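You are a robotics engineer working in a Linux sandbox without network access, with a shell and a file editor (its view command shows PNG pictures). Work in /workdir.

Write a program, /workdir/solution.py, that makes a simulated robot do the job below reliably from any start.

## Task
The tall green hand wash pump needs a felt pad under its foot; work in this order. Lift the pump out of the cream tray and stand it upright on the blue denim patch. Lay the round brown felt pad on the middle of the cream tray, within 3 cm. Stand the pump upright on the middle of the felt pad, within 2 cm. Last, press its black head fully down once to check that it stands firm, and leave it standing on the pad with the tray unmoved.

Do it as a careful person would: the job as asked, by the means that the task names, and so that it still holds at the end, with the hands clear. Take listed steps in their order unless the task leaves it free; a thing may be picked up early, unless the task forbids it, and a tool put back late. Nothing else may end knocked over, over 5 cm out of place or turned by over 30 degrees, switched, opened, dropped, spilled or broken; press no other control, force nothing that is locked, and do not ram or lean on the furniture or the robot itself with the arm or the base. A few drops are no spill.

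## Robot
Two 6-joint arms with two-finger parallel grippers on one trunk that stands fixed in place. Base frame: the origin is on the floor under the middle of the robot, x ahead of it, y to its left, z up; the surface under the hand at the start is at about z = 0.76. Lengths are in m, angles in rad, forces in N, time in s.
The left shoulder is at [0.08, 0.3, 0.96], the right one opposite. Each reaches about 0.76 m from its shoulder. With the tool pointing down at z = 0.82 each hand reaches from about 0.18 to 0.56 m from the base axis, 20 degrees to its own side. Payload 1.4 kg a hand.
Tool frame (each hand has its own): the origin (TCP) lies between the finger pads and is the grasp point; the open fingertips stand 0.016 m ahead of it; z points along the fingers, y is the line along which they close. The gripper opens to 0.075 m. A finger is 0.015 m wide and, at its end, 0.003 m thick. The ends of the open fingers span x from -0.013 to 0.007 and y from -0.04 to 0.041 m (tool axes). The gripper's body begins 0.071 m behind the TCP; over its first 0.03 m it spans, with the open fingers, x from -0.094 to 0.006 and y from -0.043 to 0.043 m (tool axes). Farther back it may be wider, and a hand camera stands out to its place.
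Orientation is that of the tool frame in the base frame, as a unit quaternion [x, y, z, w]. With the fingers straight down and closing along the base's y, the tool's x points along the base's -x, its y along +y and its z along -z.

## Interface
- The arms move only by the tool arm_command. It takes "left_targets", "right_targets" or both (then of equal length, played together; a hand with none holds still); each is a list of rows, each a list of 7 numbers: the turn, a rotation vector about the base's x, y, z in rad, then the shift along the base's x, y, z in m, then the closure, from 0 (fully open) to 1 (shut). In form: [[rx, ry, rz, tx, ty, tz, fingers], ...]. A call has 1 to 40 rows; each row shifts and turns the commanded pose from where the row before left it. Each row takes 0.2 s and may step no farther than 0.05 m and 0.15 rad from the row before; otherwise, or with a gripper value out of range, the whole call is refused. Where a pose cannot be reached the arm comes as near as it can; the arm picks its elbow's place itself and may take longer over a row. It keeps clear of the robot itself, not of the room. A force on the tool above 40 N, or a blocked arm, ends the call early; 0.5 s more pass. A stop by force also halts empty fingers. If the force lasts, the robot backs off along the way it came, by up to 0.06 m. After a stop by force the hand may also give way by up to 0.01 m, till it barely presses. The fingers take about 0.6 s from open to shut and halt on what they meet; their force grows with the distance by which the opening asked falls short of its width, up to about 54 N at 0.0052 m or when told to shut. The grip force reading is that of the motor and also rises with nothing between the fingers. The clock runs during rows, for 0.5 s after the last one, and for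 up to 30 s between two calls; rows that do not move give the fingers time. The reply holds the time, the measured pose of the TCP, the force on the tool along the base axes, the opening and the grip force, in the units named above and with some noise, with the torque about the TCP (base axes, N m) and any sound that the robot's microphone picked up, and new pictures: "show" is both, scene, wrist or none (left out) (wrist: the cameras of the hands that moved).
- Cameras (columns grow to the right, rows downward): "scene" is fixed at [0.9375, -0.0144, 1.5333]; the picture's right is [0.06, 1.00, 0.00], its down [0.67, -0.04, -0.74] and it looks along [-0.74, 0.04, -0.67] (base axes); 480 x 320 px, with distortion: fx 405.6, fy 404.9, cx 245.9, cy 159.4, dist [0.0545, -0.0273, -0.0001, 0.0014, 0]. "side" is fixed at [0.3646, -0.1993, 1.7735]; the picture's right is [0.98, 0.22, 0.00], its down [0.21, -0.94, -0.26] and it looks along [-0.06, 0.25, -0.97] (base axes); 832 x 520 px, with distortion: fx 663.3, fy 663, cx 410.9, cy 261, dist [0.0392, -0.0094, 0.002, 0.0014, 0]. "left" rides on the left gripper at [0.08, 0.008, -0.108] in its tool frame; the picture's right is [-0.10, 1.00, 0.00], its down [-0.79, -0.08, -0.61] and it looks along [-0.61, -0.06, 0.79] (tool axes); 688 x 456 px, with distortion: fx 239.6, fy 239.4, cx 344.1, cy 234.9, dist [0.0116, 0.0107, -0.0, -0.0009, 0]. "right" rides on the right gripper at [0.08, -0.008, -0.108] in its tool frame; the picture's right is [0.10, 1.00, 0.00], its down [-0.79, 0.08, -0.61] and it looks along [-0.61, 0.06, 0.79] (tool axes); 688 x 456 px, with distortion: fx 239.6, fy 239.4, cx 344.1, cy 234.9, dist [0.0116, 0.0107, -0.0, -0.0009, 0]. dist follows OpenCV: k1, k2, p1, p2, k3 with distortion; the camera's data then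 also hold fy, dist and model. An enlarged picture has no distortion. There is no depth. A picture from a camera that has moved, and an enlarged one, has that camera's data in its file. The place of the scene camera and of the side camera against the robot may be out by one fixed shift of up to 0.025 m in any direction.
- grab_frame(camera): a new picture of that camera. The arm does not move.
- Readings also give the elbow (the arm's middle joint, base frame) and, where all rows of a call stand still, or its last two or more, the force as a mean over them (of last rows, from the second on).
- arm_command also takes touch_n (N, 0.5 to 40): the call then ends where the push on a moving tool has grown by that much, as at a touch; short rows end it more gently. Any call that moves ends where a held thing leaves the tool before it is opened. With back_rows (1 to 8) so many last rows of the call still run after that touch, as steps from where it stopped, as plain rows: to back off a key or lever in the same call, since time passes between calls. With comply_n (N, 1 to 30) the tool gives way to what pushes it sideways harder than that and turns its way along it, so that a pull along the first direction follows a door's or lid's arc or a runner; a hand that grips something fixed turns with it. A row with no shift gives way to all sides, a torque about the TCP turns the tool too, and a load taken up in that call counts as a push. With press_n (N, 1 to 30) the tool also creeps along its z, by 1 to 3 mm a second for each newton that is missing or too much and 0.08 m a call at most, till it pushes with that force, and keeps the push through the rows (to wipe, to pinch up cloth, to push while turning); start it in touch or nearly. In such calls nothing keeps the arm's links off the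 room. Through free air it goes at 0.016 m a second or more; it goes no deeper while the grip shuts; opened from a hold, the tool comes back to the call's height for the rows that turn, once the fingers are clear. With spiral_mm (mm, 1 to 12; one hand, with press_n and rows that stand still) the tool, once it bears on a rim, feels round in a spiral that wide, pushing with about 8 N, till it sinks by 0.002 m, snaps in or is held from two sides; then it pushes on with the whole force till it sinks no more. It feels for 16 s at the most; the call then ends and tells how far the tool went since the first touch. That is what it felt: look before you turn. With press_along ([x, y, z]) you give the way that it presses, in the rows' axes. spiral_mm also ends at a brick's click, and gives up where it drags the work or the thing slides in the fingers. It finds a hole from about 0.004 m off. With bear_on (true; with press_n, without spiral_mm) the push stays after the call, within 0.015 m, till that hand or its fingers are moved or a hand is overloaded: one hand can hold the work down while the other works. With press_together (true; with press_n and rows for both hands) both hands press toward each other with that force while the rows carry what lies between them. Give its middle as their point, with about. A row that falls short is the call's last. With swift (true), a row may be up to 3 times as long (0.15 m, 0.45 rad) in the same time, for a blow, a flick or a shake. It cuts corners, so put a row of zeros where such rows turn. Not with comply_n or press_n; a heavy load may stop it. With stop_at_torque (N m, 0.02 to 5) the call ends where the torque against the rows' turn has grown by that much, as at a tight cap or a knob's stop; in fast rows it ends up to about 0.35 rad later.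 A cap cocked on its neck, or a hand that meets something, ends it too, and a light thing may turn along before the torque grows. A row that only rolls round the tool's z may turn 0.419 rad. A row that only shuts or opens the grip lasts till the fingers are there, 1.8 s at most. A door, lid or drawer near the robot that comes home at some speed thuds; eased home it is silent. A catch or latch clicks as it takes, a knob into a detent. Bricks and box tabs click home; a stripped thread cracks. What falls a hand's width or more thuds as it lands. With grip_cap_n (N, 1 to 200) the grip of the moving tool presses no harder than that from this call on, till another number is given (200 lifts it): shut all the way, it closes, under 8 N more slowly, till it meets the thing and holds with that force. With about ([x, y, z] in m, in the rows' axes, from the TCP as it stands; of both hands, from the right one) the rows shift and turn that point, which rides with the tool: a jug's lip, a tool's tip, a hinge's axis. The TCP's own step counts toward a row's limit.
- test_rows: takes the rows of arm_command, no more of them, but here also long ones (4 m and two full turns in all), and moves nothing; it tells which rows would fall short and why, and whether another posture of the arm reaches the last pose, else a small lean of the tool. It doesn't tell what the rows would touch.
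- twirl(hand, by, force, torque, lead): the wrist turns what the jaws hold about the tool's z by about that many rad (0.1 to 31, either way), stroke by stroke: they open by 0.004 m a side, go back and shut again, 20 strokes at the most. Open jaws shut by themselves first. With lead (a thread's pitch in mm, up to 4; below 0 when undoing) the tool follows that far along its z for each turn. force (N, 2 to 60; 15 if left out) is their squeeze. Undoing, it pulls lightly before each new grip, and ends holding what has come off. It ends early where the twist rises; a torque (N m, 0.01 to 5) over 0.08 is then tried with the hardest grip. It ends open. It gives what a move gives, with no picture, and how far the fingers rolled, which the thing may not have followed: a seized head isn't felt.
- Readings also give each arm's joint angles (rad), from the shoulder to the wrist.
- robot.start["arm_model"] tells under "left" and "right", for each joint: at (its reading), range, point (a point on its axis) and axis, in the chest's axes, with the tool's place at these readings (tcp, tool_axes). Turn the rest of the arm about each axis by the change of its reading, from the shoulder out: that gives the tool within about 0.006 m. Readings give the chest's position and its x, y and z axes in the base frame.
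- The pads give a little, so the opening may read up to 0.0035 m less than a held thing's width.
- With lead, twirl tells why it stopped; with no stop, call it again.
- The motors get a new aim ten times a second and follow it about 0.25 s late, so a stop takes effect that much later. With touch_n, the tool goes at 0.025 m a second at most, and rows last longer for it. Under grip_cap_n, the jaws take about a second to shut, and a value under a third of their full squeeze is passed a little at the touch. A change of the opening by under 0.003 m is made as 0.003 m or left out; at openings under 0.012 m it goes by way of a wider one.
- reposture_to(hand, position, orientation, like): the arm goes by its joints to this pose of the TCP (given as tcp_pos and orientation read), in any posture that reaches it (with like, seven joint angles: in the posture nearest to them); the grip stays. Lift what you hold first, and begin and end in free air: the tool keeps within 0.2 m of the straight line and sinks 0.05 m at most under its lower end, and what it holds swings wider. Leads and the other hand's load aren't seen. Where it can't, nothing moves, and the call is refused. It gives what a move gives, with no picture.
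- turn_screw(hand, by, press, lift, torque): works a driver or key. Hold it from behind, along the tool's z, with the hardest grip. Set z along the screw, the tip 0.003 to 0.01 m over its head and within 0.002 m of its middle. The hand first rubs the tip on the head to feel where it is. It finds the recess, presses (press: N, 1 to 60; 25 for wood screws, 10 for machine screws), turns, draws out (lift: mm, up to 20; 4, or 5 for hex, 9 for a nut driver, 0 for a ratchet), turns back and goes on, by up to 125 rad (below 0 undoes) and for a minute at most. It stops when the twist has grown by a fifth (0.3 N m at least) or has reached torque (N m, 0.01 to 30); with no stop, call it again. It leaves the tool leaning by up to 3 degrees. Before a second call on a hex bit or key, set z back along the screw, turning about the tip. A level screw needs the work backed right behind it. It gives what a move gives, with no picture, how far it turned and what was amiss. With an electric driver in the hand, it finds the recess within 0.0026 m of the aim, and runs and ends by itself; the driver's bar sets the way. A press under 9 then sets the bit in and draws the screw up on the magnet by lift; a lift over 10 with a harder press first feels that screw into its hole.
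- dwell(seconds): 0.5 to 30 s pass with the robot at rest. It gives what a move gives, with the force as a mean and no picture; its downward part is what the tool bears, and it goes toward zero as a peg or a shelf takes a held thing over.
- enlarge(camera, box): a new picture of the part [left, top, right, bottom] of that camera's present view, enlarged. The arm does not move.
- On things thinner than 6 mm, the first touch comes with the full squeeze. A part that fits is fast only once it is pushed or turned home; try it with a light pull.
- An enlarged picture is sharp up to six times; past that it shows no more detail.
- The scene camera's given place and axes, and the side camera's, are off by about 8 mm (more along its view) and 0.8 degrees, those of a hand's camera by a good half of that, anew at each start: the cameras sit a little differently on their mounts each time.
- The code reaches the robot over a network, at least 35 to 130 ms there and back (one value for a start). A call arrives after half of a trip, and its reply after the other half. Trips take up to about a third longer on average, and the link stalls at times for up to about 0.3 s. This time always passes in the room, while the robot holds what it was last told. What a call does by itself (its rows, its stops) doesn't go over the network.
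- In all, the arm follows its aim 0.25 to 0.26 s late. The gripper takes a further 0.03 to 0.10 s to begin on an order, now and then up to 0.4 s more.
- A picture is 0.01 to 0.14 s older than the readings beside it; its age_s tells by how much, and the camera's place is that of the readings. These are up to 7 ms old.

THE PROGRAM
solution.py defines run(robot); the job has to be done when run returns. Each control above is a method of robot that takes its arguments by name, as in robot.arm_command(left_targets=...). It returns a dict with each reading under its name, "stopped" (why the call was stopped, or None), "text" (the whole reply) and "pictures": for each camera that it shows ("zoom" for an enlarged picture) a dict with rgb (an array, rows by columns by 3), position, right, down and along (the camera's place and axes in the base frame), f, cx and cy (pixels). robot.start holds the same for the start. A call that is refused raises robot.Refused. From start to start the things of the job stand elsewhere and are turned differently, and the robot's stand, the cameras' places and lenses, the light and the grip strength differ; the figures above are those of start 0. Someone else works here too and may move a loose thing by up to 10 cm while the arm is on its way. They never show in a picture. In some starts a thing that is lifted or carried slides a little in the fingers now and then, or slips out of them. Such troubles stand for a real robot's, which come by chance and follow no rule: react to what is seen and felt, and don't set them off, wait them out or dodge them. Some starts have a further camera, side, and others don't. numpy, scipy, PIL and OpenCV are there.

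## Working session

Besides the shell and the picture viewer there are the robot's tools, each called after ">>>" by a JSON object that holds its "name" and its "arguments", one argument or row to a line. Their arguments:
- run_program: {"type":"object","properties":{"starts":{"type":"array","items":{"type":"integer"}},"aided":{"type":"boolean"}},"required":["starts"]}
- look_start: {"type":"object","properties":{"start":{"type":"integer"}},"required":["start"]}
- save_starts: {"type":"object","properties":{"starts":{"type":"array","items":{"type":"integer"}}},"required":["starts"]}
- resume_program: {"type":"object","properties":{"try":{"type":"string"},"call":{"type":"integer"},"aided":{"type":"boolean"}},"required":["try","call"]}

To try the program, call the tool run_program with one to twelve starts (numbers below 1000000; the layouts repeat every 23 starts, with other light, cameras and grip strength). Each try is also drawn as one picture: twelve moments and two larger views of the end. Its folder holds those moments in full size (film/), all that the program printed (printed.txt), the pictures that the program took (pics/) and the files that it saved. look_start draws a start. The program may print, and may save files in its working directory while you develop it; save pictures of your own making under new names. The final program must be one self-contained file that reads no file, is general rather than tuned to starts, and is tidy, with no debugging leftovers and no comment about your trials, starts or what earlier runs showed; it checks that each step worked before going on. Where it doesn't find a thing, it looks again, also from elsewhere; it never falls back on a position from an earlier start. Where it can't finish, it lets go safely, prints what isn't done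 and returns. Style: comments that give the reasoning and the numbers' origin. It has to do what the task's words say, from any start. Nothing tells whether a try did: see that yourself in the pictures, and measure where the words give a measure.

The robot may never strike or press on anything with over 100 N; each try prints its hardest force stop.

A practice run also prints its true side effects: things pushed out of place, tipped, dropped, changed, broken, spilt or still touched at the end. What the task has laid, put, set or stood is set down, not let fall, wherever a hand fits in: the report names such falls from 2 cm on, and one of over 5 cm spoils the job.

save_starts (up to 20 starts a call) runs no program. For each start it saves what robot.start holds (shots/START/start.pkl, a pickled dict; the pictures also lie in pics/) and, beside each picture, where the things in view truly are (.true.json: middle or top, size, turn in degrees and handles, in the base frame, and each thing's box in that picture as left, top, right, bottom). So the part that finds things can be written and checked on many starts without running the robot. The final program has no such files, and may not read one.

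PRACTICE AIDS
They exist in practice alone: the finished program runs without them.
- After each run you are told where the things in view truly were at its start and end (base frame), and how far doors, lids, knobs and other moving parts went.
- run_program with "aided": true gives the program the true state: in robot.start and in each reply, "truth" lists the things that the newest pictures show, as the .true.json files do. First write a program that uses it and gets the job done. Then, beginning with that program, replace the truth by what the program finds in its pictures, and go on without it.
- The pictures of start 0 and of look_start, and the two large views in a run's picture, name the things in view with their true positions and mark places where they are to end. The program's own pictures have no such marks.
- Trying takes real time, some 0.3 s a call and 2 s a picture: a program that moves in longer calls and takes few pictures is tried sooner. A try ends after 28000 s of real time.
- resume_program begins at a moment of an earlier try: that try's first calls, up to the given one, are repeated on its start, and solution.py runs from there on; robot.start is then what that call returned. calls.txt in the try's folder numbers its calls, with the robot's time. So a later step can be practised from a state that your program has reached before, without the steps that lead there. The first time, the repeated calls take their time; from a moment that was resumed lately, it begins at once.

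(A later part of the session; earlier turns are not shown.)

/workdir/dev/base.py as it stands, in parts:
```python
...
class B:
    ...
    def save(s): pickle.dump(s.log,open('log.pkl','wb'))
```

```bash
cd /workdir && cat runs/040_start119/printed.txt; ls runs/040_start119 | head -30; ls runs/040_start119/film; grep -n -i "setback\|find_pad\|pad" runs/040_start119/trace.txt | head -60 | cut -c1-220
```

```text
DROP [466.6 147.7]
Setback: dropped for the test.
Setback: can't see the pad.
Setback: the right arm was stopped: stopped in row 8 (right hand): the held thing left the tool; the commanded pose is now the measured one.
Finished.
calls 274 pics 78 time 333.9
calls.txt
film
film.png
log.pkl
pics
printed.txt
solution.py
trace.txt
v000l.jpg
v000r.jpg
v002l.jpg
v004l.jpg
v007r.jpg
v008r.jpg
v011r.jpg
v013r.jpg
v015r.jpg
v018r.jpg
v019l.jpg
v022r.jpg
v024r.jpg
v026l.jpg
v028r.jpg
v046r.jpg
v048l.jpg
v051l.jpg
v055l.jpg
v076l.jpg
v078l.jpg
v080l.jpg
00_0s.png
01_17s.png
02_44s.png
03_64s.png
04_81s.png
05_107s.png
06_130s.png
07_164s.png
08_198s.png
09_232s.png
10_288s.png
11_334s.png
5:2 PIC left foot [485.  50. 764.] tilt [0. 0.]/0 pad [467 201 762] tray [485  50] denim [ 482 -218] 
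8:     locate Pad 1.00/32 [473.8 204.4 759.9] tilt [ 0. -0.] moved [ -6.2 -75.6  -0.1] dtcp [5.8 0.7 1.7] [ 0.4 -1.7  0.1]
13:4 PIC left foot [485.  50. 764.] tilt [0. 0.]/0 pad [467 201 762] tray [485  50] denim [ 482 -218] 
21:7 PIC right foot [485.  50. 764.] tilt [0. 0.]/0 pad [467 201 762] tray [485  50] denim [ 482 -218] 
28:8 PIC right foot [485.  50. 764.] tilt [0. 0.]/0 pad [467 201 762] tray [485  50] denim [ 482 -218] 
32:11 PIC right foot [485.  50. 764.] tilt [0. 0.]/0 pad [467 201 762] tray [485  50] denim [ 482 -218] 
35:13 PIC right foot [485.  50. 764.] tilt [0. 0.]/0 pad [467 201 762] tray [485  50] denim [ 482 -218] 
38:15 PIC right foot [485.  50. 764.] tilt [0. 0.]/0 pad [467 201 762] tray [485  50] denim [ 482 -218] 
43:18 PIC right foot [485.  50. 764.] tilt [0. 0.]/0 pad [467 201 762] tray [485  50] denim [ 482 -218] 
46:19 PIC left foot [485.  50. 764.] tilt [0. 0.]/0 pad [467 201 762] tray [485  50] denim [ 482 -218] 
51:22 PIC right foot [484.   52.8 812. ] tilt [ 0. -1.]/1 pad [467 201 762] tray [485  50] denim [ 482 -218] 
55:24 PIC right foot [ 472.8 -207.2  818. ] tilt [-1. -1.]/1 pad [467 201 762] tray [485  50] denim [ 482 -218] 
59:26 PIC left foot [ 472.8 -207.2  818. ] tilt [-1. -1.]/1 pad [467 201 762] tray [485  50] denim [ 482 -218] 
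63:28 PIC right foot [ 475.8 -216.2  785. ] tilt [-1. -1.]/1 pad [467 201 762] tray [485  50] denim [ 482 -218] 
86:46 PIC right foot [ 481. -218.  764.] tilt [0. 0.]/0 pad [467 201 762] tray [485  50] denim [ 482 -218] 
88:== lay_pad
89:== pick_pad
90:== find_pad
93:48 PIC left foot [ 481. -218.  764.] tilt [0. 0.]/0 pad [467 201 762] tray [485  50] denim [ 482 -218] 
94:     locate Pad 1.00/32 [475.7 207.8 759.8] tilt [ 0. -0.] moved [ 1.9  3.4 -0.1] dtcp [0.3 0.  1.4] [-0.  -0.2  0.1]
97:== reach_pad
102:51 PIC left foot [ 481. -218.  764.] tilt [0. 0.]/0 pad [467 201 762] tray [485  50] denim [ 482 -218] 
103:     locate Pad 1.00/32 [473.3 199.1 760. ] tilt [ 0. -0.] moved [-2.7 -7.7 -0. ] dtcp [ 0.4 -0.3  5.3] [-0.5 -0.6 -0.3]
107:55 PIC left foot [ 481. -218.  764.] tilt [0. 0.]/0 pad [467 201 762] tray [485  50] denim [ 482 -218] 
108:     locate Pad 1.00/32 [473.2 196.7 760. ] tilt [ 0. -0.] moved [-0.1 -2.4  0.1] dtcp [-0.3  0.1 -0.9] [-0.1  0.1 -0. ]
120:== carry_pad
124:== carry_pad
129:   >> Setback: dropped for the test.
135:== lay_pad
136:== pick_pad
137:== find_pad
140:76 PIC left foot [ 481. -218.  764.] tilt [0. 0.]/0 pad [450 150 766] tray [485  50] denim [ 482 -218] 
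141:     locate Pad NOT FOUND moved [0. 0. 0.] dtcp [0. 0. 0.] [0. 0. 0.]
144:78 PIC left foot [ 481. -218.  764.] tilt [0. 0.]/0 pad [450 150 766] tray [485  50] denim [ 482 -218] 
145:     locate Pad NOT FOUND moved [0. 0. 0.] dtcp [0. 0. 0.] [0. 0. 0.]
148:80 PIC left foot [ 481. -218.  764.] tilt [0. 0.]/0 pad [450 150 766] tray [485  50] denim [ 482 -218] 
149:     locate Pad NOT FOUND moved [0. 0. 0.] dtcp [0. 0. 0.] [0. 0. 0.]
152:82 PIC left foot [ 481. -218.  764.] tilt [0. 0.]/0 pad [450 150 766] tray [485  50] denim [ 482 -218] 
153:     locate Pad NOT FOUND moved [0. 0. 0.] dtcp [0. 0. 0.] [0. 0. 0.]
156:84 PIC left foot [ 481. -218.  764.] tilt [0. 0.]/0 pad [450 150 766] tray [485  50] denim [ 482 -218] 
157:     locate Pad NOT FOUND moved [0. 0. 0.] dtcp [0. 0. 0.] [0. 0. 0.]
160:86 PIC left foot [ 481. -218.  764.] tilt [0. 0.]/0 pad [450 150 766] tray [485  50] denim [ 482 -218] 
161:     locate Pad 1.00/32 [458.  153.8 760. ] tilt [ 0. -0.] moved [-15.1 -42.9  -0. ] dtcp [-0.8  0.5  3. ] [ 0.1 -0.3  0.2]
163:   >> Setback: can't see the pad.
169:== lay_pad
170:== pick_pad
171:== find_pad
174:90 PIC left foot [ 481. -218.  764.] tilt [0. 0.]/0 pad [450 150 766] tray [485  50] denim [ 482 -218] 
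175:     locate Pad NOT FOUND moved [0. 0. 0.] dtcp [0. 0. 0.] [0. 0. 0.]
178:92 PIC left foot [ 481. -218.  764.] tilt [0. 0.]/0 pad [450 150 766] tray [485  50] denim [ 482 -218] 
179:     locate Pad NOT FOUND moved [0. 0. 0.] dtcp [0. 0. 0.] [0. 0. 0.]
182:94 PIC left foot [ 481. -218.  764.] tilt [0. 0.]/0 pad [450 150 766] tray [485  50] denim [ 482 -218] 
183:     locate Pad 0.89/16 [458.8 151.9 760. ] tilt [ 0. -0.] moved [ 0.8 -1.9 -0. ] dtcp [-0.   0.1  0.2] [ 0. -0. -0.]
186:96 PIC left foot [ 481. -218.  764.] tilt [0. 0.]/0 pad [450 150 766] tray [485  50] denim [ 482 -218] 
187:     locate Pad NOT FOUND moved [0. 0. 0.] dtcp [0. 0. 0.] [0. 0. 0.]
190:98 PIC left foot [ 481. -218.  764.] tilt [0. 0.]/0 pad [450 150 766] tray [485  50] denim [ 482 -218] 
191:     locate Pad NOT FOUND moved [0. 0. 0.] dtcp [0. 0. 0.] [0. 0. 0.]
194:100 PIC left foot [ 481. -218.  764.] tilt [0. 0.]/0 pad [450 150 766] tray [485  50] denim [ 482 -218] 
195:     locate Pad 1.00/25 [455.  155.7 760. ] tilt [ 0. -0.] moved [-3.8  3.8 -0. ] dtcp [-0.7  0.1  2.5] [-0.1 -0.2  0.1]
197:== draw_pad_clear
```

```bash
cd /workdir && sed -n 155,200p runs/040_start119/trace.txt | cut -c1-220; python3 -c "
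from PIL import Image
a=[Image.open(f'runs/040_start119/v{n:03d}l.jpg') for n in (86,94,100)]
W=sum(i.width for i in a); im=Image.new('RGB',(W,a[0].height))
x=0
for i in a: im.paste(i,(x,0)); x+=i.width
im.save('/tmp/m119.png')"
```

```text
83 l mv [  24.7 -305.2   -3.9] at [337.5 -18.3 967.6] err [-1.2  3.2 -2.4] [0.2 0.6 0.1] F [-4.5  5.1 -2.4] w 75.0
84 PIC left foot [ 481. -218.  764.] tilt [0. 0.]/0 pad [450 150 766] tray [485  50] denim [ 482 -218] 
     locate Pad NOT FOUND moved [0. 0. 0.] dtcp [0. 0. 0.] [0. 0. 0.]
     locate Tray 0.67/51 [492.3 -11.1 760.2] tilt [-0.  -0.1] moved [  1.4 -67.1   0. ] dtcp [-0.3  0.1 -1.7] [ 0.1  0.2 -0. ]
85 l mv [73.9 65.5  4.1] at [412.3  45.4 972.3] err [ 1.2 -2.   2.3] [-0.1 -0.6 -0.3] F [-2.9  1.  -1.3] w 75.0
86 PIC left foot [ 481. -218.  764.] tilt [0. 0.]/0 pad [450 150 766] tray [485  50] denim [ 482 -218] 
     locate Pad 1.00/32 [458.  153.8 760. ] tilt [ 0. -0.] moved [-15.1 -42.9  -0. ] dtcp [-0.8  0.5  3. ] [ 0.1 -0.3  0.2]
     locate Tray NOT FOUND moved [0. 0. 0.] dtcp [-0.8  0.5  3. ] [ 0.1 -0.3  0.2]
   >> Setback: can't see the pad.
== free_hands
== free_left
87 l mv [0.  0.  9.7] at [413.5  44.9 984.8] err [ 1.9 -1.  -0.2] [ 0. -0.  0.] F [-5.   2.2 -1.7] w 75.0
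88 l grip 0.00 w 75.0 0.1 at [413.6  44.9 984.8]
== free_right
== lay_pad
== pick_pad
== find_pad
89 l mv [-68.2 150.3 -14.8] at [343.3 194.7 969.8] err [-2.1 -0.4 -0.2] [-0.1  0.3  0.2] F [ 2.7 -1.7  1.1] w 75.0
== look_around
90 PIC left foot [ 481. -218.  764.] tilt [0. 0.]/0 pad [450 150 766] tray [485  50] denim [ 482 -218] 
     locate Pad NOT FOUND moved [0. 0. 0.] dtcp [0. 0. 0.] [0. 0. 0.]
     locate Tray 0.92/95 [490.9  55.8 760.2] tilt [-0.  -0.1] moved [-1.4 66.8  0. ] dtcp [-0.6  0.6 -1.5] [ 0.3  0.1 -0. ]
91 l mv [-44.2  17.1   1.6] at [299.8 213.7 970.8] err [1.3 1.3 0.8] [-0.1 -0.4  0.1] F [ 2.5 -2.1  1.2] w 75.0
92 PIC left foot [ 481. -218.  764.] tilt [0. 0.]/0 pad [450 150 766] tray [485  50] denim [ 482 -218] 
     locate Pad NOT FOUND moved [0. 0. 0.] dtcp [0. 0. 0.] [0. 0. 0.]
     locate Tray 0.90/92 [489.9  56.9 760.2] tilt [ 0.  -0.1] moved [-1.   1.2 -0. ] dtcp [ 0.3 -0.1  0.1] [-0.  -0.1 -0. ]
93 l mv [ 33.9 -76.6  -0.9] at [330.6 137.9 967. ] err [-3.4  0.9 -3. ] [ 0.2  0.8 -0.4] F [-3.2  2.  -1.6] w 75.0
94 PIC left foot [ 481. -218.  764.] tilt [0. 0.]/0 pad [450 150 766] tray [485  50] denim [ 482 -218] 
     locate Pad 0.89/16 [458.8 151.9 760. ] tilt [ 0. -0.] moved [ 0.8 -1.9 -0. ] dtcp [-0.   0.1  0.2] [ 0. -0. -0.]
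     locate Tray NOT FOUND moved [0. 0. 0.] dtcp [-0.   0.1  0.2] [ 0. -0. -0.]
95 l mv [-20.3 150.1   2.7] at [312.6 286.8 971.6] err [ 2.4 -1.3  1.6] [ 0.1 -0.6  0.2] F [ 1.6 -0.6  0.7] w 75.0
96 PIC left foot [ 481. -218.  764.] tilt [0. 0.]/0 pad [450 150 766] tray [485  50] denim [ 482 -218] 
     locate Pad NOT FOUND moved [0. 0. 0.] dtcp [0. 0. 0.] [0. 0. 0.]
     locate Tray 0.91/94 [491.5  56.6 760.2] tilt [ 0.  -0.1] moved [ 1.6 -0.3 -0. ] dtcp [ 0.6 -0.8  0.8] [-0.3 -0.2  0.1]
97 l mv [  25.5 -307.5   -2.4] at [339.3 -21.3 967.8] err [ 0.6  0.2 -2.2] [0.2 0.5 0.1] F [-2.   3.4 -1.5] w 75.0
98 PIC left foot [ 481. -218.  764.] tilt [0. 0.]/0 pad [450 150 766] tray [485  50] denim [ 482 -218] 
     locate Pad NOT FOUND moved [0. 0. 0.] dtcp [0. 0. 0.] [0. 0. 0.]
     locate Tray 0.98/59 [488.7  48.9 760.2] tilt [ 0.  -0.1] moved [-2.7 -7.7 -0. ] dtcp [-0.8  1.5 -2.7] [0.6 0.3 0. ]
99 l mv [98.5 99.1  4.9] at [434.4  79.7 972.3] err [-2.6  0.5  2.3] [-0.2 -0.2 -0.4] F [-7.1  4.1 -3.2] w 75.0
100 PIC left foot [ 481. -218.  764.] tilt [0. 0.]/0 pad [450 150 766] tray [485  50] denim [ 482 -218] 
     locate Pad 1.00/25 [455.  155.7 760. ] tilt [ 0. -0.] moved [-3.8  3.8 -0. ] dtcp [-0.7  0.1  2.5] [-0.1 -0.2  0.1]
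     locate Tray 0.83/85 [490.5  55.1 760.2] tilt [ 0.  -0.1] moved [1.7 6.2 0. ] dtcp [ 0.5 -0.3 -0. ] [ 0.2 -0.3  0.2]
== draw_pad_clear
101 l grip 1.00 w 0.0 0.1 at [435.3  79.9 972.4]
== reach_pad
== roomiest
```

View /tmp/m119.png

```text
read_image /tmp/m119.png failed: ret.returncode=1, ret.stderr=b'convert: the picture is 4128x912 pixels; each side may be at most 4096\n'
```

```bash
cd /workdir && python3 -c "
from PIL import Image
im=Image.open('/tmp/m119.png'); im.resize((2064,456)).save('/tmp/m119b.png')"
```

```text
(no output)
```

View /tmp/m119b.png

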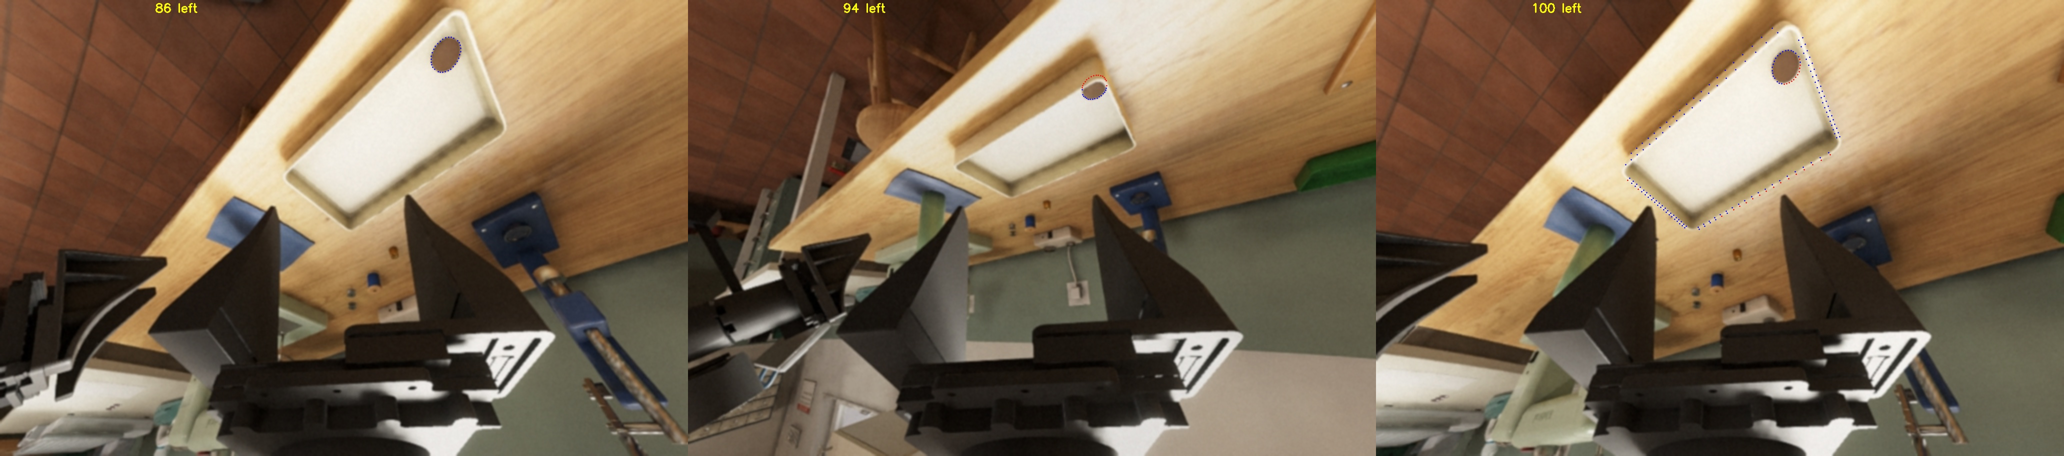

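>>> {"name": "run_program", "arguments": {
  "starts": [3001,3002,3003,3004,3005,3006,3007,3008]
}}

```text
start 3001: the program ran to its end; ended at 193 s after 176 calls; force stops 0; side effects: none; picture: runs/041_start3001/film.png
truly, at the start (base frame, m): hand wash pump middle [0.485, 0.1, 0.84], turned 90.0 degrees; denim patch middle [0.482, -0.168, 0.763], its own corners [[0.569, -0.22, 0.763], [0.555, -0.103, 0.765], [0.398, -0.118, 0.763], [0.412, -0.235, 0.763]], 100% lying open; felt pad middle [0.565, 0.335, 0.762], turned 57.0 degrees; guest tray middle [0.485, 0.1, 0.777], turned 90.0 degrees; hand wash pump head middle [0.492, 0.1, 0.939], slid to -0.0 (shut 0.0, open 0.013); red wool cake middle [0.456, 0.45, 0.79], turned -90.0 degrees; sewing machine sew key middle [0.636, -0.348, 0.925], slid to -0.0 (shut 0.0, open 0.002); sewing machine foot lifter middle [0.676, -0.303, 0.943], turned to 40.0 degrees (shut 0.0, open 40.0); sewing machine presser foot middle [0.678, -0.348, 0.852], slid to 0.016 (shut 0.0, open 0.016); wool winder crank middle [0.529, 0.61, 0.829], turned to 0.0 degrees (shut 0.0, open 180.0); sewing machine middle [0.676, -0.48, 0.899], turned -90.0 degrees; wool winder spindle middle [0.586, 0.61, 0.873], turned to 0.0 degrees (shut 0.0, open 90.0); button press lever middle [0.679, 0.148, 1.082], turned to 0.0 degrees (shut 0.0, open 66.0); button press ram middle [0.751, 0.179, 0.937], slid to 0.0 (shut 0.0, open 0.076); white bobbin middle [0.736, -0.17, 0.766], turned 90.0 degrees; blue thread spool middle [0.716, -0.09, 0.781], turned 90.0 degrees
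truly, at the end (base frame, m): hand wash pump middle [0.491, 0.102, 0.844], turned 90.0 degrees; denim patch middle [0.482, -0.168, 0.763], its own corners [[0.569, -0.22, 0.763], [0.555, -0.103, 0.765], [0.398, -0.118, 0.763], [0.412, -0.235, 0.763]], 100% lying open; felt pad middle [0.492, 0.099, 0.766], turned 43.0 degrees; guest tray middle [0.485, 0.1, 0.777], turned 90.0 degrees; hand wash pump head middle [0.498, 0.102, 0.943], slid to -0.0 (shut 0.0, open 0.013); red wool cake middle [0.456, 0.45, 0.79], turned -90.0 degrees; brass thimble middle [0.676, -0.01, 0.771], turned 90.0 degrees; button press lever middle [0.679, 0.148, 1.082], turned to 0.0 degrees (shut 0.0, open 66.0); blue thread spool middle [0.716, -0.09, 0.781], turned 90.0 degrees; sewing machine foot lifter middle [0.676, -0.303, 0.943], turned to 40.0 degrees (shut 0.0, open 40.0); sewing machine sew key middle [0.636, -0.348, 0.925], slid to -0.0 (shut 0.0, open 0.002); button press ram middle [0.751, 0.179, 0.937], slid to 0.0 (shut 0.0, open 0.076)
truly, parts that move: hand wash pump head slides from 0 (shut) to 13 (open) mm: -0 at the start, -0 to 13 on the way, -0 at the end; sewing machine sew key slides from 0 (shut) to 2 (open) mm: -0 at the start, -0 to -0 on the way, -0 at the end; sewing machine foot lifter turns from 0 (shut) to 40 (open) degrees: 40 at the start, 40 to 40 on the way, 40 at the end; sewing machine presser foot slides from 0 (shut) to 16 (open) mm: 16 at the start, 16 to 16 on the way, 16 at the end; wool winder crank turns from 0 (shut) to 180 (open) degrees: 0 at the start, 0 to 0 on the way, 0 at the end; wool winder spindle turns from 0 (shut) to 90 (open) degrees: 0 at the start, 0 to 0 on the way, 0 at the end; button press lever turns from 0 (shut) to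 66 (open) degrees: 0 at the start, 0 to 0 on the way, 0 at the end; button press ram slides from 0 (shut) to 76 (open) mm: 0 at the start, 0 to 0 on the way, 0 at the end
Finished.

start 3002: the program ran to its end; ended at 217 s after 185 calls; force stops 0; side effects: none; picture: runs/041_start3002/film.png
truly, at the start (base frame, m): hand wash pump middle [0.485, 0.05, 0.84], turned 90.0 degrees; denim patch middle [0.482, -0.218, 0.763], its own corners [[0.569, -0.27, 0.763], [0.555, -0.153, 0.765], [0.398, -0.168, 0.763], [0.412, -0.285, 0.763]], 100% lying open; felt pad middle [0.525, 0.229, 0.762], turned -15.0 degrees; guest tray middle [0.485, 0.05, 0.777], turned 90.0 degrees; hand wash pump head middle [0.492, 0.05, 0.939], slid to -0.0 (shut 0.0, open 0.013); red wool cake middle [0.456, 0.4, 0.79], turned -90.0 degrees; sewing machine sew key middle [0.636, -0.398, 0.925], slid to -0.0 (shut 0.0, open 0.002); sewing machine foot lifter middle [0.676, -0.353, 0.943], turned to 40.0 degrees (shut 0.0, open 40.0); wool winder crank middle [0.529, 0.56, 0.829], turned to 0.0 degrees (shut 0.0, open 180.0); sewing machine presser foot middle [0.678, -0.398, 0.852], slid to 0.016 (shut 0.0, open 0.016); wool winder spindle middle [0.586, 0.56, 0.873], turned to 0.0 degrees (shut 0.0, open 90.0); white bobbin middle [0.736, -0.22, 0.766], turned 90.0 degrees; blue thread spool middle [0.716, -0.14, 0.781], turned 90.0 degrees; sewing machine middle [0.676, -0.53, 0.899], turned -90.0 degrees; brass thimble middle [0.676, -0.06, 0.771], turned 90.0 degrees; button press ram middle [0.751, 0.129, 0.937], slid to 0.0 (shut 0.0, open 0.076)
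truly, at the end (base frame, m): hand wash pump middle [0.49, 0.06, 0.844], turned 93.0 degrees; denim patch middle [0.482, -0.218, 0.763], its own corners [[0.569, -0.27, 0.763], [0.555, -0.153, 0.765], [0.398, -0.168, 0.763], [0.412, -0.285, 0.763]], 100% lying open; felt pad middle [0.489, 0.06, 0.766], turned -33.0 degrees; guest tray middle [0.485, 0.05, 0.777], turned 90.0 degrees; hand wash pump head middle [0.497, 0.06, 0.943], slid to -0.0 (shut 0.0, open 0.013); red wool cake middle [0.456, 0.4, 0.79], turned -90.0 degrees; button press lever middle [0.679, 0.098, 1.082], turned to 0.0 degrees (shut 0.0, open 66.0); brass thimble middle [0.676, -0.06, 0.771], turned 90.0 degrees; blue thread spool middle [0.716, -0.14, 0.781], turned 90.0 degrees; button press ram middle [0.751, 0.129, 0.937], slid to 0.0 (shut 0.0, open 0.076); sewing machine foot lifter middle [0.676, -0.353, 0.943], turned to 40.0 degrees (shut 0.0, open 40.0); sewing machine sew key middle [0.636, -0.398, 0.925], slid to -0.0 (shut 0.0, open 0.002)
truly, parts that move: hand wash pump head slides from 0 (shut) to 13 (open) mm: -0 at the start, -0 to 13 on the way, -0 at the end; sewing machine sew key slides from 0 (shut) to 2 (open) mm: -0 at the start, -0 to -0 on the way, -0 at the end; sewing machine foot lifter turns from 0 (shut) to 40 (open) degrees: 40 at the start, 40 to 40 on the way, 40 at the end; wool winder crank turns from 0 (shut) to 180 (open) degrees: 0 at the start, 0 to 0 on the way, 0 at the end; sewing machine presser foot slides from 0 (shut) to 16 (open) mm: 16 at the start, 16 to 16 on the way, 16 at the end; wool winder spindle turns from 0 (shut) to 90 (open) degrees: 0 at the start, 0 to 0 on the way, 0 at the end; button press ram slides from 0 (shut) to 76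 (open) mm: 0 at the start, 0 to 0 on the way, 0 at the end; button press lever turns from 0 (shut) to 66 (open) degrees: 0 at the start, 0 to 0 on the way, 0 at the end
Setback: the left arm was stopped: stopped in row 5 (left hand): the held thing left the tool; the commanded pose is now the measured one.
Finished.

start 3003: the program ran to its end; ended at 213 s after 183 calls; force stops 0; side effects: none; picture: runs/041_start3003/film.png
truly, at the start (base frame, m): hand wash pump middle [0.435, 0.0, 0.84], turned 90.0 degrees; denim patch middle [0.432, -0.268, 0.763], its own corners [[0.519, -0.32, 0.763], [0.505, -0.203, 0.765], [0.348, -0.218, 0.763], [0.362, -0.335, 0.763]], 100% lying open; felt pad middle [0.36, 0.152, 0.762], turned 84.0 degrees; guest tray middle [0.435, 0.0, 0.777], turned 90.0 degrees; hand wash pump head middle [0.442, 0.0, 0.939], slid to -0.0 (shut 0.0, open 0.013); red wool cake middle [0.406, 0.35, 0.79], turned -90.0 degrees; wool winder crank middle [0.479, 0.51, 0.829], turned to 0.0 degrees (shut 0.0, open 180.0); sewing machine sew key middle [0.586, -0.448, 0.925], slid to -0.0 (shut 0.0, open 0.002); wool winder spindle middle [0.536, 0.51, 0.873], turned to 0.0 degrees (shut 0.0, open 90.0); sewing machine foot lifter middle [0.626, -0.403, 0.943], turned to 40.0 degrees (shut 0.0, open 40.0); sewing machine needle bar middle [0.614, -0.448, 0.88], slid to 0.0003 (shut 0.0, open 0.015); sewing machine presser foot middle [0.628, -0.448, 0.852], slid to 0.016 (shut 0.0, open 0.016); blue thread spool middle [0.666, -0.19, 0.781], turned 90.0 degrees; white bobbin middle [0.686, -0.27, 0.766], turned 90.0 degrees; brass thimble middle [0.626, -0.11, 0.771], turned 90.0 degrees; bare steel bobbin middle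 [0.736, -0.31, 0.766], turned 90.0 degrees
truly, at the end (base frame, m): hand wash pump middle [0.434, 0.0, 0.844], turned 92.0 degrees; denim patch middle [0.432, -0.268, 0.763], its own corners [[0.519, -0.32, 0.763], [0.505, -0.203, 0.765], [0.348, -0.218, 0.763], [0.362, -0.335, 0.763]], 100% lying open; felt pad middle [0.435, 0.003, 0.766], turned 120.0 degrees; guest tray middle [0.435, 0.0, 0.777], turned 90.0 degrees; hand wash pump head middle [0.44, 0.0, 0.943], slid to -0.0 (shut 0.0, open 0.013); red wool cake middle [0.406, 0.35, 0.79], turned -90.0 degrees; button press lever middle [0.629, 0.048, 1.082], turned to 0.0 degrees (shut 0.0, open 66.0); brass thimble middle [0.626, -0.11, 0.771], turned 90.0 degrees; button press ram middle [0.701, 0.079, 0.937], slid to 0.0 (shut 0.0, open 0.076); blue thread spool middle [0.666, -0.19, 0.781], turned 90.0 degrees; sewing machine foot lifter middle [0.626, -0.403, 0.943], turned to 40.0 degrees (shut 0.0, open 40.0); sewing machine sew key middle [0.586, -0.448, 0.925], slid to -0.0 (shut 0.0, open 0.002)
truly, parts that move: hand wash pump head slides from 0 (shut) to 13 (open) mm: -0 at the start, -0 to 13 on the way, -0 at the end; wool winder crank turns from 0 (shut) to 180 (open) degrees: 0 at the start, 0 to 0 on the way, 0 at the end; sewing machine sew key slides from 0 (shut) to 2 (open) mm: -0 at the start, -0 to -0 on the way, -0 at the end; wool winder spindle turns from 0 (shut) to 90 (open) degrees: 0 at the start, 0 to 0 on the way, 0 at the end; sewing machine foot lifter turns from 0 (shut) to 40 (open) degrees: 40 at the start, 40 to 40 on the way, 40 at the end; sewing machine needle bar slides from 0 (shut) to 15 (open) mm: 0.3 at the start, 0.3 to 0.3 on the way, 0.3 at the end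; sewing machine presser foot slides from 0 (shut) to 16 (open) mm: 16 at the start, 16 to 16 on the way, 16 at the end; button press lever turns from 0 (shut) to 66 (open) degrees: 0 at the start, 0 to 0 on the way, 0 at the end
Finished.

start 3004: the program ran to its end; ended at 179 s after 159 calls; force stops 0; side effects: none; picture: runs/041_start3004/film.png
truly, at the start (base frame, m): hand wash pump middle [0.485, 0.05, 0.84], turned 90.0 degrees; denim patch middle [0.482, -0.218, 0.763], its own corners [[0.569, -0.27, 0.763], [0.555, -0.153, 0.765], [0.398, -0.168, 0.763], [0.412, -0.285, 0.763]], 100% lying open; felt pad middle [0.462, 0.214, 0.762], turned -153.0 degrees; guest tray middle [0.485, 0.05, 0.777], turned 90.0 degrees; hand wash pump head middle [0.492, 0.05, 0.939], slid to -0.0 (shut 0.0, open 0.013); red wool cake middle [0.456, 0.4, 0.79], turned -90.0 degrees; sewing machine sew key middle [0.636, -0.398, 0.925], slid to -0.0 (shut 0.0, open 0.002); wool winder crank middle [0.529, 0.56, 0.829], turned to 0.0 degrees (shut 0.0, open 180.0); wool winder spindle middle [0.586, 0.56, 0.873], turned to 0.0 degrees (shut 0.0, open 90.0); white bobbin middle [0.736, -0.22, 0.766], turned 90.0 degrees; blue thread spool middle [0.716, -0.14, 0.781], turned 90.0 degrees; sewing machine middle [0.676, -0.53, 0.899], turned -90.0 degrees; brass thimble middle [0.676, -0.06, 0.771], turned 90.0 degrees; button press ram middle [0.751, 0.129, 0.937], slid to 0.0 (shut 0.0, open 0.076); button press lever middle [0.679, 0.098, 1.082], turned to 0.0 degrees (shut 0.0, open 66.0); bare steel bobbin middle [0.786, -0.26, 0.766], turned 90.0 degrees
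truly, at the end (base frame, m): hand wash pump middle [0.483, 0.054, 0.844], turned 91.0 degrees; denim patch middle [0.482, -0.218, 0.763], its own corners [[0.569, -0.27, 0.763], [0.555, -0.153, 0.765], [0.398, -0.168, 0.763], [0.412, -0.285, 0.763]], 100% lying open; felt pad middle [0.481, 0.052, 0.766], turned -149.0 degrees; guest tray middle [0.485, 0.05, 0.777], turned 90.0 degrees; hand wash pump head middle [0.489, 0.054, 0.943], slid to -0.0 (shut 0.0, open 0.013); red wool cake middle [0.456, 0.4, 0.79], turned -90.0 degrees; button press lever middle [0.679, 0.098, 1.082], turned to 0.0 degrees (shut 0.0, open 66.0); brass thimble middle [0.676, -0.06, 0.771], turned 90.0 degrees; blue thread spool middle [0.716, -0.14, 0.781], turned 90.0 degrees; button press ram middle [0.751, 0.129, 0.937], slid to 0.0 (shut 0.0, open 0.076); sewing machine foot lifter middle [0.676, -0.353, 0.943], turned to 40.0 degrees (shut 0.0, open 40.0); sewing machine sew key middle [0.636, -0.398, 0.925], slid to -0.0 (shut 0.0, open 0.002)
truly, parts that move: hand wash pump head slides from 0 (shut) to 13 (open) mm: -0 at the start, -0 to 13 on the way, -0 at the end; sewing machine sew key slides from 0 (shut) to 2 (open) mm: -0 at the start, -0 to -0 on the way, -0 at the end; wool winder crank turns from 0 (shut) to 180 (open) degrees: 0 at the start, 0 to 0 on the way, 0 at the end; wool winder spindle turns from 0 (shut) to 90 (open) degrees: 0 at the start, 0 to 0 on the way, 0 at the end; button press ram slides from 0 (shut) to 76 (open) mm: 0 at the start, 0 to 0 on the way, 0 at the end; button press lever turns from 0 (shut) to 66 (open) degrees: 0 at the start, 0 to 0 on the way, 0 at the end; sewing machine switch turns from -7 (shut) to 7 (open) degrees: -7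 at the start, -7 to -7 on the way, -7 at the end; bobbin winder switch turns from -7 (shut) to 7 (open) degrees: -7 at the start, -7 to -7 on the way, -7 at the end
Finished.

start 3005: the program ran to its end; ended at 256 s after 231 calls; force stops 0; side effects: none; picture: runs/041_start3005/film.png
truly, at the start (base frame, m): hand wash pump middle [0.485, 0.05, 0.84], turned 90.0 degrees; denim patch middle [0.482, -0.218, 0.763], its own corners [[0.569, -0.27, 0.763], [0.555, -0.153, 0.765], [0.398, -0.168, 0.763], [0.412, -0.285, 0.763]], 100% lying open; felt pad middle [0.559, 0.216, 0.762], turned -130.0 degrees; guest tray middle [0.485, 0.05, 0.777], turned 90.0 degrees; hand wash pump head middle [0.492, 0.05, 0.939], slid to -0.0 (shut 0.0, open 0.013); red wool cake middle [0.456, 0.4, 0.79], turned -90.0 degrees; sewing machine sew key middle [0.636, -0.398, 0.925], slid to -0.0 (shut 0.0, open 0.002); wool winder crank middle [0.529, 0.56, 0.829], turned to 0.0 degrees (shut 0.0, open 180.0); wool winder spindle middle [0.586, 0.56, 0.873], turned to 0.0 degrees (shut 0.0, open 90.0); white bobbin middle [0.736, -0.22, 0.766], turned 90.0 degrees; blue thread spool middle [0.716, -0.14, 0.781], turned 90.0 degrees; sewing machine middle [0.676, -0.53, 0.899], turned -90.0 degrees; brass thimble middle [0.676, -0.06, 0.771], turned 90.0 degrees; button press ram middle [0.751, 0.129, 0.937], slid to 0.0 (shut 0.0, open 0.076); button press lever middle [0.679, 0.098, 1.082], turned to 0.0 degrees (shut 0.0, open 66.0); white thread spool middle [0.676, -0.54, 1.049], turned 90.0 degrees
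truly, at the end (base frame, m): hand wash pump middle [0.485, 0.052, 0.844], turned 95.0 degrees; denim patch middle [0.482, -0.218, 0.763], its own corners [[0.569, -0.27, 0.763], [0.555, -0.153, 0.765], [0.398, -0.168, 0.763], [0.412, -0.285, 0.763]], 100% lying open; felt pad middle [0.484, 0.053, 0.766], turned -135.0 degrees; guest tray middle [0.486, 0.05, 0.777], turned 90.0 degrees; hand wash pump head middle [0.492, 0.052, 0.943], slid to -0.0 (shut 0.0, open 0.013); red wool cake middle [0.456, 0.4, 0.79], turned -90.0 degrees; button press lever middle [0.679, 0.098, 1.082], turned to 0.0 degrees (shut 0.0, open 66.0); brass thimble middle [0.676, -0.06, 0.771], turned 90.0 degrees; blue thread spool middle [0.716, -0.14, 0.781], turned 90.0 degrees; button press ram middle [0.751, 0.129, 0.937], slid to 0.0 (shut 0.0, open 0.076); sewing machine foot lifter middle [0.676, -0.353, 0.943], turned to 40.0 degrees (shut 0.0, open 40.0); sewing machine sew key middle [0.636, -0.398, 0.925], slid to -0.0 (shut 0.0, open 0.002)
truly, parts that move: hand wash pump head slides from 0 (shut) to 13 (open) mm: -0 at the start, -0 to 13 on the way, -0 at the end; sewing machine sew key slides from 0 (shut) to 2 (open) mm: -0 at the start, -0 to -0 on the way, -0 at the end; wool winder crank turns from 0 (shut) to 180 (open) degrees: 0 at the start, 0 to 0 on the way, 0 at the end; wool winder spindle turns from 0 (shut) to 90 (open) degrees: 0 at the start, 0 to 0 on the way, 0 at the end; button press ram slides from 0 (shut) to 76 (open) mm: 0 at the start, 0 to 0 on the way, 0 at the end; button press lever turns from 0 (shut) to 66 (open) degrees: 0 at the start, 0 to 0 on the way, 0 at the end; sewing machine switch turns from -7 (shut) to 7 (open) degrees: -7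 at the start, -7 to -7 on the way, -7 at the end; sewing machine foot lifter turns from 0 (shut) to 40 (open) degrees: 40 at the start, 40 to 40 on the way, 40 at the end
Setback: the pad isn't on the middle of the tray.
Finished.

start 3006: the program ran to its end; ended at 306 s after 253 calls; force stops 0; side effects: none; picture: runs/041_start3006/film.png
truly, at the start (base frame, m): hand wash pump middle [0.435, 0.05, 0.84], turned 90.0 degrees; denim patch middle [0.432, -0.218, 0.763], its own corners [[0.519, -0.27, 0.763], [0.505, -0.153, 0.765], [0.348, -0.168, 0.763], [0.362, -0.285, 0.763]], 100% lying open; felt pad middle [0.41, 0.233, 0.762], turned 6.0 degrees; guest tray middle [0.435, 0.05, 0.777], turned 90.0 degrees; hand wash pump head middle [0.442, 0.05, 0.939], slid to -0.0 (shut 0.0, open 0.013); red wool cake middle [0.406, 0.4, 0.79], turned -90.0 degrees; sewing machine foot lifter middle [0.626, -0.353, 0.943], turned to 40.0 degrees (shut 0.0, open 40.0); sewing machine presser foot middle [0.628, -0.398, 0.852], slid to 0.016 (shut 0.0, open 0.016); wool winder crank middle [0.479, 0.56, 0.829], turned to 0.0 degrees (shut 0.0, open 180.0); wool winder spindle middle [0.536, 0.56, 0.873], turned to 0.0 degrees (shut 0.0, open 90.0); white bobbin middle [0.686, -0.22, 0.766], turned 90.0 degrees; blue thread spool middle [0.666, -0.14, 0.781], turned 90.0 degrees; sewing machine middle [0.626, -0.53, 0.899], turned -90.0 degrees; brass thimble middle [0.626, -0.06, 0.771], turned 90.0 degrees; button press ram middle [0.701, 0.129, 0.937], slid to 0.0 (shut 0.0, open 0.076); bare steel bobbin middle [0.736, -0.26, 0.766], turned 90.0 degrees
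truly, at the end (base frame, m): hand wash pump middle [0.436, 0.049, 0.844], turned 90.0 degrees; denim patch middle [0.432, -0.218, 0.763], its own corners [[0.519, -0.27, 0.763], [0.505, -0.153, 0.765], [0.348, -0.168, 0.763], [0.362, -0.285, 0.763]], 100% lying open; felt pad middle [0.436, 0.051, 0.766], turned -42.0 degrees; guest tray middle [0.436, 0.039, 0.777], turned 90.0 degrees; hand wash pump head middle [0.444, 0.048, 0.943], slid to -0.0 (shut 0.0, open 0.013); red wool cake middle [0.406, 0.4, 0.79], turned -90.0 degrees; button press lever middle [0.629, 0.098, 1.082], turned to 0.0 degrees (shut 0.0, open 66.0); brass thimble middle [0.626, -0.06, 0.771], turned 90.0 degrees; blue thread spool middle [0.666, -0.14, 0.781], turned 90.0 degrees; button press ram middle [0.701, 0.129, 0.937], slid to 0.0 (shut 0.0, open 0.076); sewing machine foot lifter middle [0.626, -0.353, 0.943], turned to 40.0 degrees (shut 0.0, open 40.0); sewing machine sew key middle [0.586, -0.398, 0.925], slid to -0.0 (shut 0.0, open 0.002)
truly, parts that move: hand wash pump head slides from 0 (shut) to 13 (open) mm: -0 at the start, -0 to 13 on the way, -0 at the end; sewing machine foot lifter turns from 0 (shut) to 40 (open) degrees: 40 at the start, 40 to 40 on the way, 40 at the end; sewing machine presser foot slides from 0 (shut) to 16 (open) mm: 16 at the start, 16 to 16 on the way, 16 at the end; wool winder crank turns from 0 (shut) to 180 (open) degrees: 0 at the start, 0 to 0 on the way, 0 at the end; wool winder spindle turns from 0 (shut) to 90 (open) degrees: 0 at the start, 0 to 0 on the way, 0 at the end; button press ram slides from 0 (shut) to 76 (open) mm: 0 at the start, 0 to 0 on the way, 0 at the end; button press lever turns from 0 (shut) to 66 (open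) degrees: 0 at the start, 0 to 0 on the way, 0 at the end; sewing machine switch turns from -7 (shut) to 7 (open) degrees: -7 at the start, -7 to -7 on the way, -7 at the end
Setback: the left arm was stopped: stopped in row 10 (left hand): the held thing left the tool; the commanded pose is now the measured one.
Finished.

start 3007: the program ran to its end; ended at 310 s after 284 calls; force stops 0; side effects: none; picture: runs/041_start3007/film.png
truly, at the start (base frame, m): hand wash pump middle [0.435, 0.05, 0.84], turned 90.0 degrees; denim patch middle [0.432, -0.218, 0.763], its own corners [[0.519, -0.27, 0.763], [0.505, -0.153, 0.765], [0.348, -0.168, 0.763], [0.362, -0.285, 0.763]], 100% lying open; felt pad middle [0.381, 0.285, 0.762], turned 72.0 degrees; guest tray middle [0.435, 0.05, 0.777], turned 90.0 degrees; hand wash pump head middle [0.442, 0.05, 0.939], slid to -0.0 (shut 0.0, open 0.013); red wool cake middle [0.406, 0.4, 0.79], turned -90.0 degrees; sewing machine sew key middle [0.586, -0.398, 0.925], slid to -0.0 (shut 0.0, open 0.002); sewing machine foot lifter middle [0.626, -0.353, 0.943], turned to 40.0 degrees (shut 0.0, open 40.0); sewing machine presser foot middle [0.628, -0.398, 0.852], slid to 0.016 (shut 0.0, open 0.016); wool winder crank middle [0.479, 0.56, 0.829], turned to 0.0 degrees (shut 0.0, open 180.0); wool winder spindle middle [0.536, 0.56, 0.873], turned to 0.0 degrees (shut 0.0, open 90.0); white bobbin middle [0.686, -0.22, 0.766], turned 90.0 degrees; blue thread spool middle [0.666, -0.14, 0.781], turned 90.0 degrees; sewing machine middle [0.626, -0.53, 0.899], turned -90.0 degrees; button press ram middle [0.701, 0.129, 0.937], slid to 0.0 (shut 0.0, open 0.076); brass thimble middle [0.626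, -0.06, 0.771], turned 90.0 degrees
truly, at the end (base frame, m): hand wash pump middle [0.441, 0.063, 0.844], turned 115.0 degrees; denim patch middle [0.432, -0.218, 0.763], its own corners [[0.519, -0.27, 0.763], [0.505, -0.153, 0.765], [0.348, -0.168, 0.763], [0.362, -0.285, 0.763]], 100% lying open; felt pad middle [0.44, 0.063, 0.766], turned 42.0 degrees; guest tray middle [0.435, 0.05, 0.777], turned 90.0 degrees; hand wash pump head middle [0.448, 0.067, 0.943], slid to -0.0 (shut 0.0, open 0.013); red wool cake middle [0.406, 0.4, 0.79], turned -90.0 degrees; brass thimble middle [0.626, -0.06, 0.771], turned 90.0 degrees; button press lever middle [0.629, 0.098, 1.082], turned to 0.0 degrees (shut 0.0, open 66.0); blue thread spool middle [0.666, -0.14, 0.781], turned 90.0 degrees; sewing machine foot lifter middle [0.626, -0.353, 0.943], turned to 40.0 degrees (shut 0.0, open 40.0); sewing machine sew key middle [0.586, -0.398, 0.925], slid to -0.0 (shut 0.0, open 0.002); button press ram middle [0.701, 0.129, 0.937], slid to 0.0 (shut 0.0, open 0.076)
truly, parts that move: hand wash pump head slides from 0 (shut) to 13 (open) mm: -0 at the start, -0 to 13 on the way, -0 at the end; sewing machine sew key slides from 0 (shut) to 2 (open) mm: -0 at the start, -0 to -0 on the way, -0 at the end; sewing machine foot lifter turns from 0 (shut) to 40 (open) degrees: 40 at the start, 40 to 40 on the way, 40 at the end; sewing machine presser foot slides from 0 (shut) to 16 (open) mm: 16 at the start, 16 to 16 on the way, 16 at the end; wool winder crank turns from 0 (shut) to 180 (open) degrees: 0 at the start, 0 to 0 on the way, 0 at the end; wool winder spindle turns from 0 (shut) to 90 (open) degrees: 0 at the start, 0 to 0 on the way, 0 at the end; button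 press ram slides from 0 (shut) to 76 (open) mm: 0 at the start, 0 to 0 on the way, 0 at the end; button press lever turns from 0 (shut) to 66 (open) degrees: 0 at the start, 0 to 0 on the way, 0 at the end
Setback: the right arm was stopped: stopped in row 7 (right hand): the held thing left the tool; the commanded pose is now the measured one.
Finished.

start 3008: the program ran to its end; ended at 209 s after 185 calls; force stops 0; side effects: none; picture: runs/041_start3008/film.png
truly, at the start (base frame, m): hand wash pump middle [0.485, 0.1, 0.84], turned 90.0 degrees; denim patch middle [0.482, -0.168, 0.763], its own corners [[0.569, -0.22, 0.763], [0.555, -0.103, 0.765], [0.398, -0.118, 0.763], [0.412, -0.235, 0.763]], 100% lying open; felt pad middle [0.556, 0.254, 0.762], turned -69.0 degrees; guest tray middle [0.485, 0.1, 0.777], turned 90.0 degrees; hand wash pump head middle [0.492, 0.1, 0.939], slid to -0.0 (shut 0.0, open 0.013); red wool cake middle [0.456, 0.45, 0.79], turned -90.0 degrees; sewing machine sew key middle [0.636, -0.348, 0.925], slid to -0.0 (shut 0.0, open 0.002); sewing machine foot lifter middle [0.676, -0.303, 0.943], turned to 40.0 degrees (shut 0.0, open 40.0); sewing machine presser foot middle [0.678, -0.348, 0.852], slid to 0.016 (shut 0.0, open 0.016); wool winder crank middle [0.529, 0.61, 0.829], turned to 0.0 degrees (shut 0.0, open 180.0); sewing machine middle [0.676, -0.48, 0.899], turned -90.0 degrees; wool winder spindle middle [0.586, 0.61, 0.873], turned to 0.0 degrees (shut 0.0, open 90.0); white thread spool middle [0.676, -0.49, 1.049], turned 90.0 degrees; button press lever middle [0.679, 0.148, 1.082], turned to 0.0 degrees (shut 0.0, open 66.0); button press ram middle [0.751, 0.179, 0.937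], slid to 0.0 (shut 0.0, open 0.076); white bobbin middle [0.736, -0.17, 0.766], turned 90.0 degrees
truly, at the end (base frame, m): hand wash pump middle [0.491, 0.114, 0.844], turned 91.0 degrees; denim patch middle [0.482, -0.168, 0.763], its own corners [[0.569, -0.22, 0.763], [0.555, -0.103, 0.765], [0.398, -0.118, 0.763], [0.412, -0.235, 0.763]], 100% lying open; felt pad middle [0.494, 0.12, 0.766], turned -170.0 degrees; guest tray middle [0.485, 0.1, 0.777], turned 90.0 degrees; hand wash pump head middle [0.497, 0.113, 0.943], slid to -0.0 (shut 0.0, open 0.013); red wool cake middle [0.456, 0.45, 0.79], turned -90.0 degrees; brass thimble middle [0.676, -0.01, 0.771], turned 90.0 degrees; button press lever middle [0.679, 0.148, 1.082], turned to 0.0 degrees (shut 0.0, open 66.0); blue thread spool middle [0.716, -0.09, 0.781], turned 90.0 degrees; sewing machine foot lifter middle [0.676, -0.303, 0.943], turned to 40.0 degrees (shut 0.0, open 40.0); sewing machine sew key middle [0.636, -0.348, 0.925], slid to -0.0 (shut 0.0, open 0.002); button press ram middle [0.751, 0.179, 0.937], slid to 0.0 (shut 0.0, open 0.076)
truly, parts that move: hand wash pump head slides from 0 (shut) to 13 (open) mm: -0 at the start, -0 to 13 on the way, -0 at the end; sewing machine sew key slides from 0 (shut) to 2 (open) mm: -0 at the start, -0 to -0 on the way, -0 at the end; sewing machine foot lifter turns from 0 (shut) to 40 (open) degrees: 40 at the start, 40 to 40 on the way, 40 at the end; sewing machine presser foot slides from 0 (shut) to 16 (open) mm: 16 at the start, 16 to 16 on the way, 16 at the end; wool winder crank turns from 0 (shut) to 180 (open) degrees: 0 at the start, 0 to 0 on the way, 0 at the end; wool winder spindle turns from 0 (shut) to 90 (open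) degrees: 0 at the start, 0 to 0 on the way, 0 at the end; button press lever turns from 0 (shut) to 66 (open) degrees: 0 at the start, 0 to 0 on the way, 0 at the end; button press ram slides from 0 (shut) to 76 (open) mm: 0 at the start, 0 to 0 on the way, 0 at the end
Finished.
```

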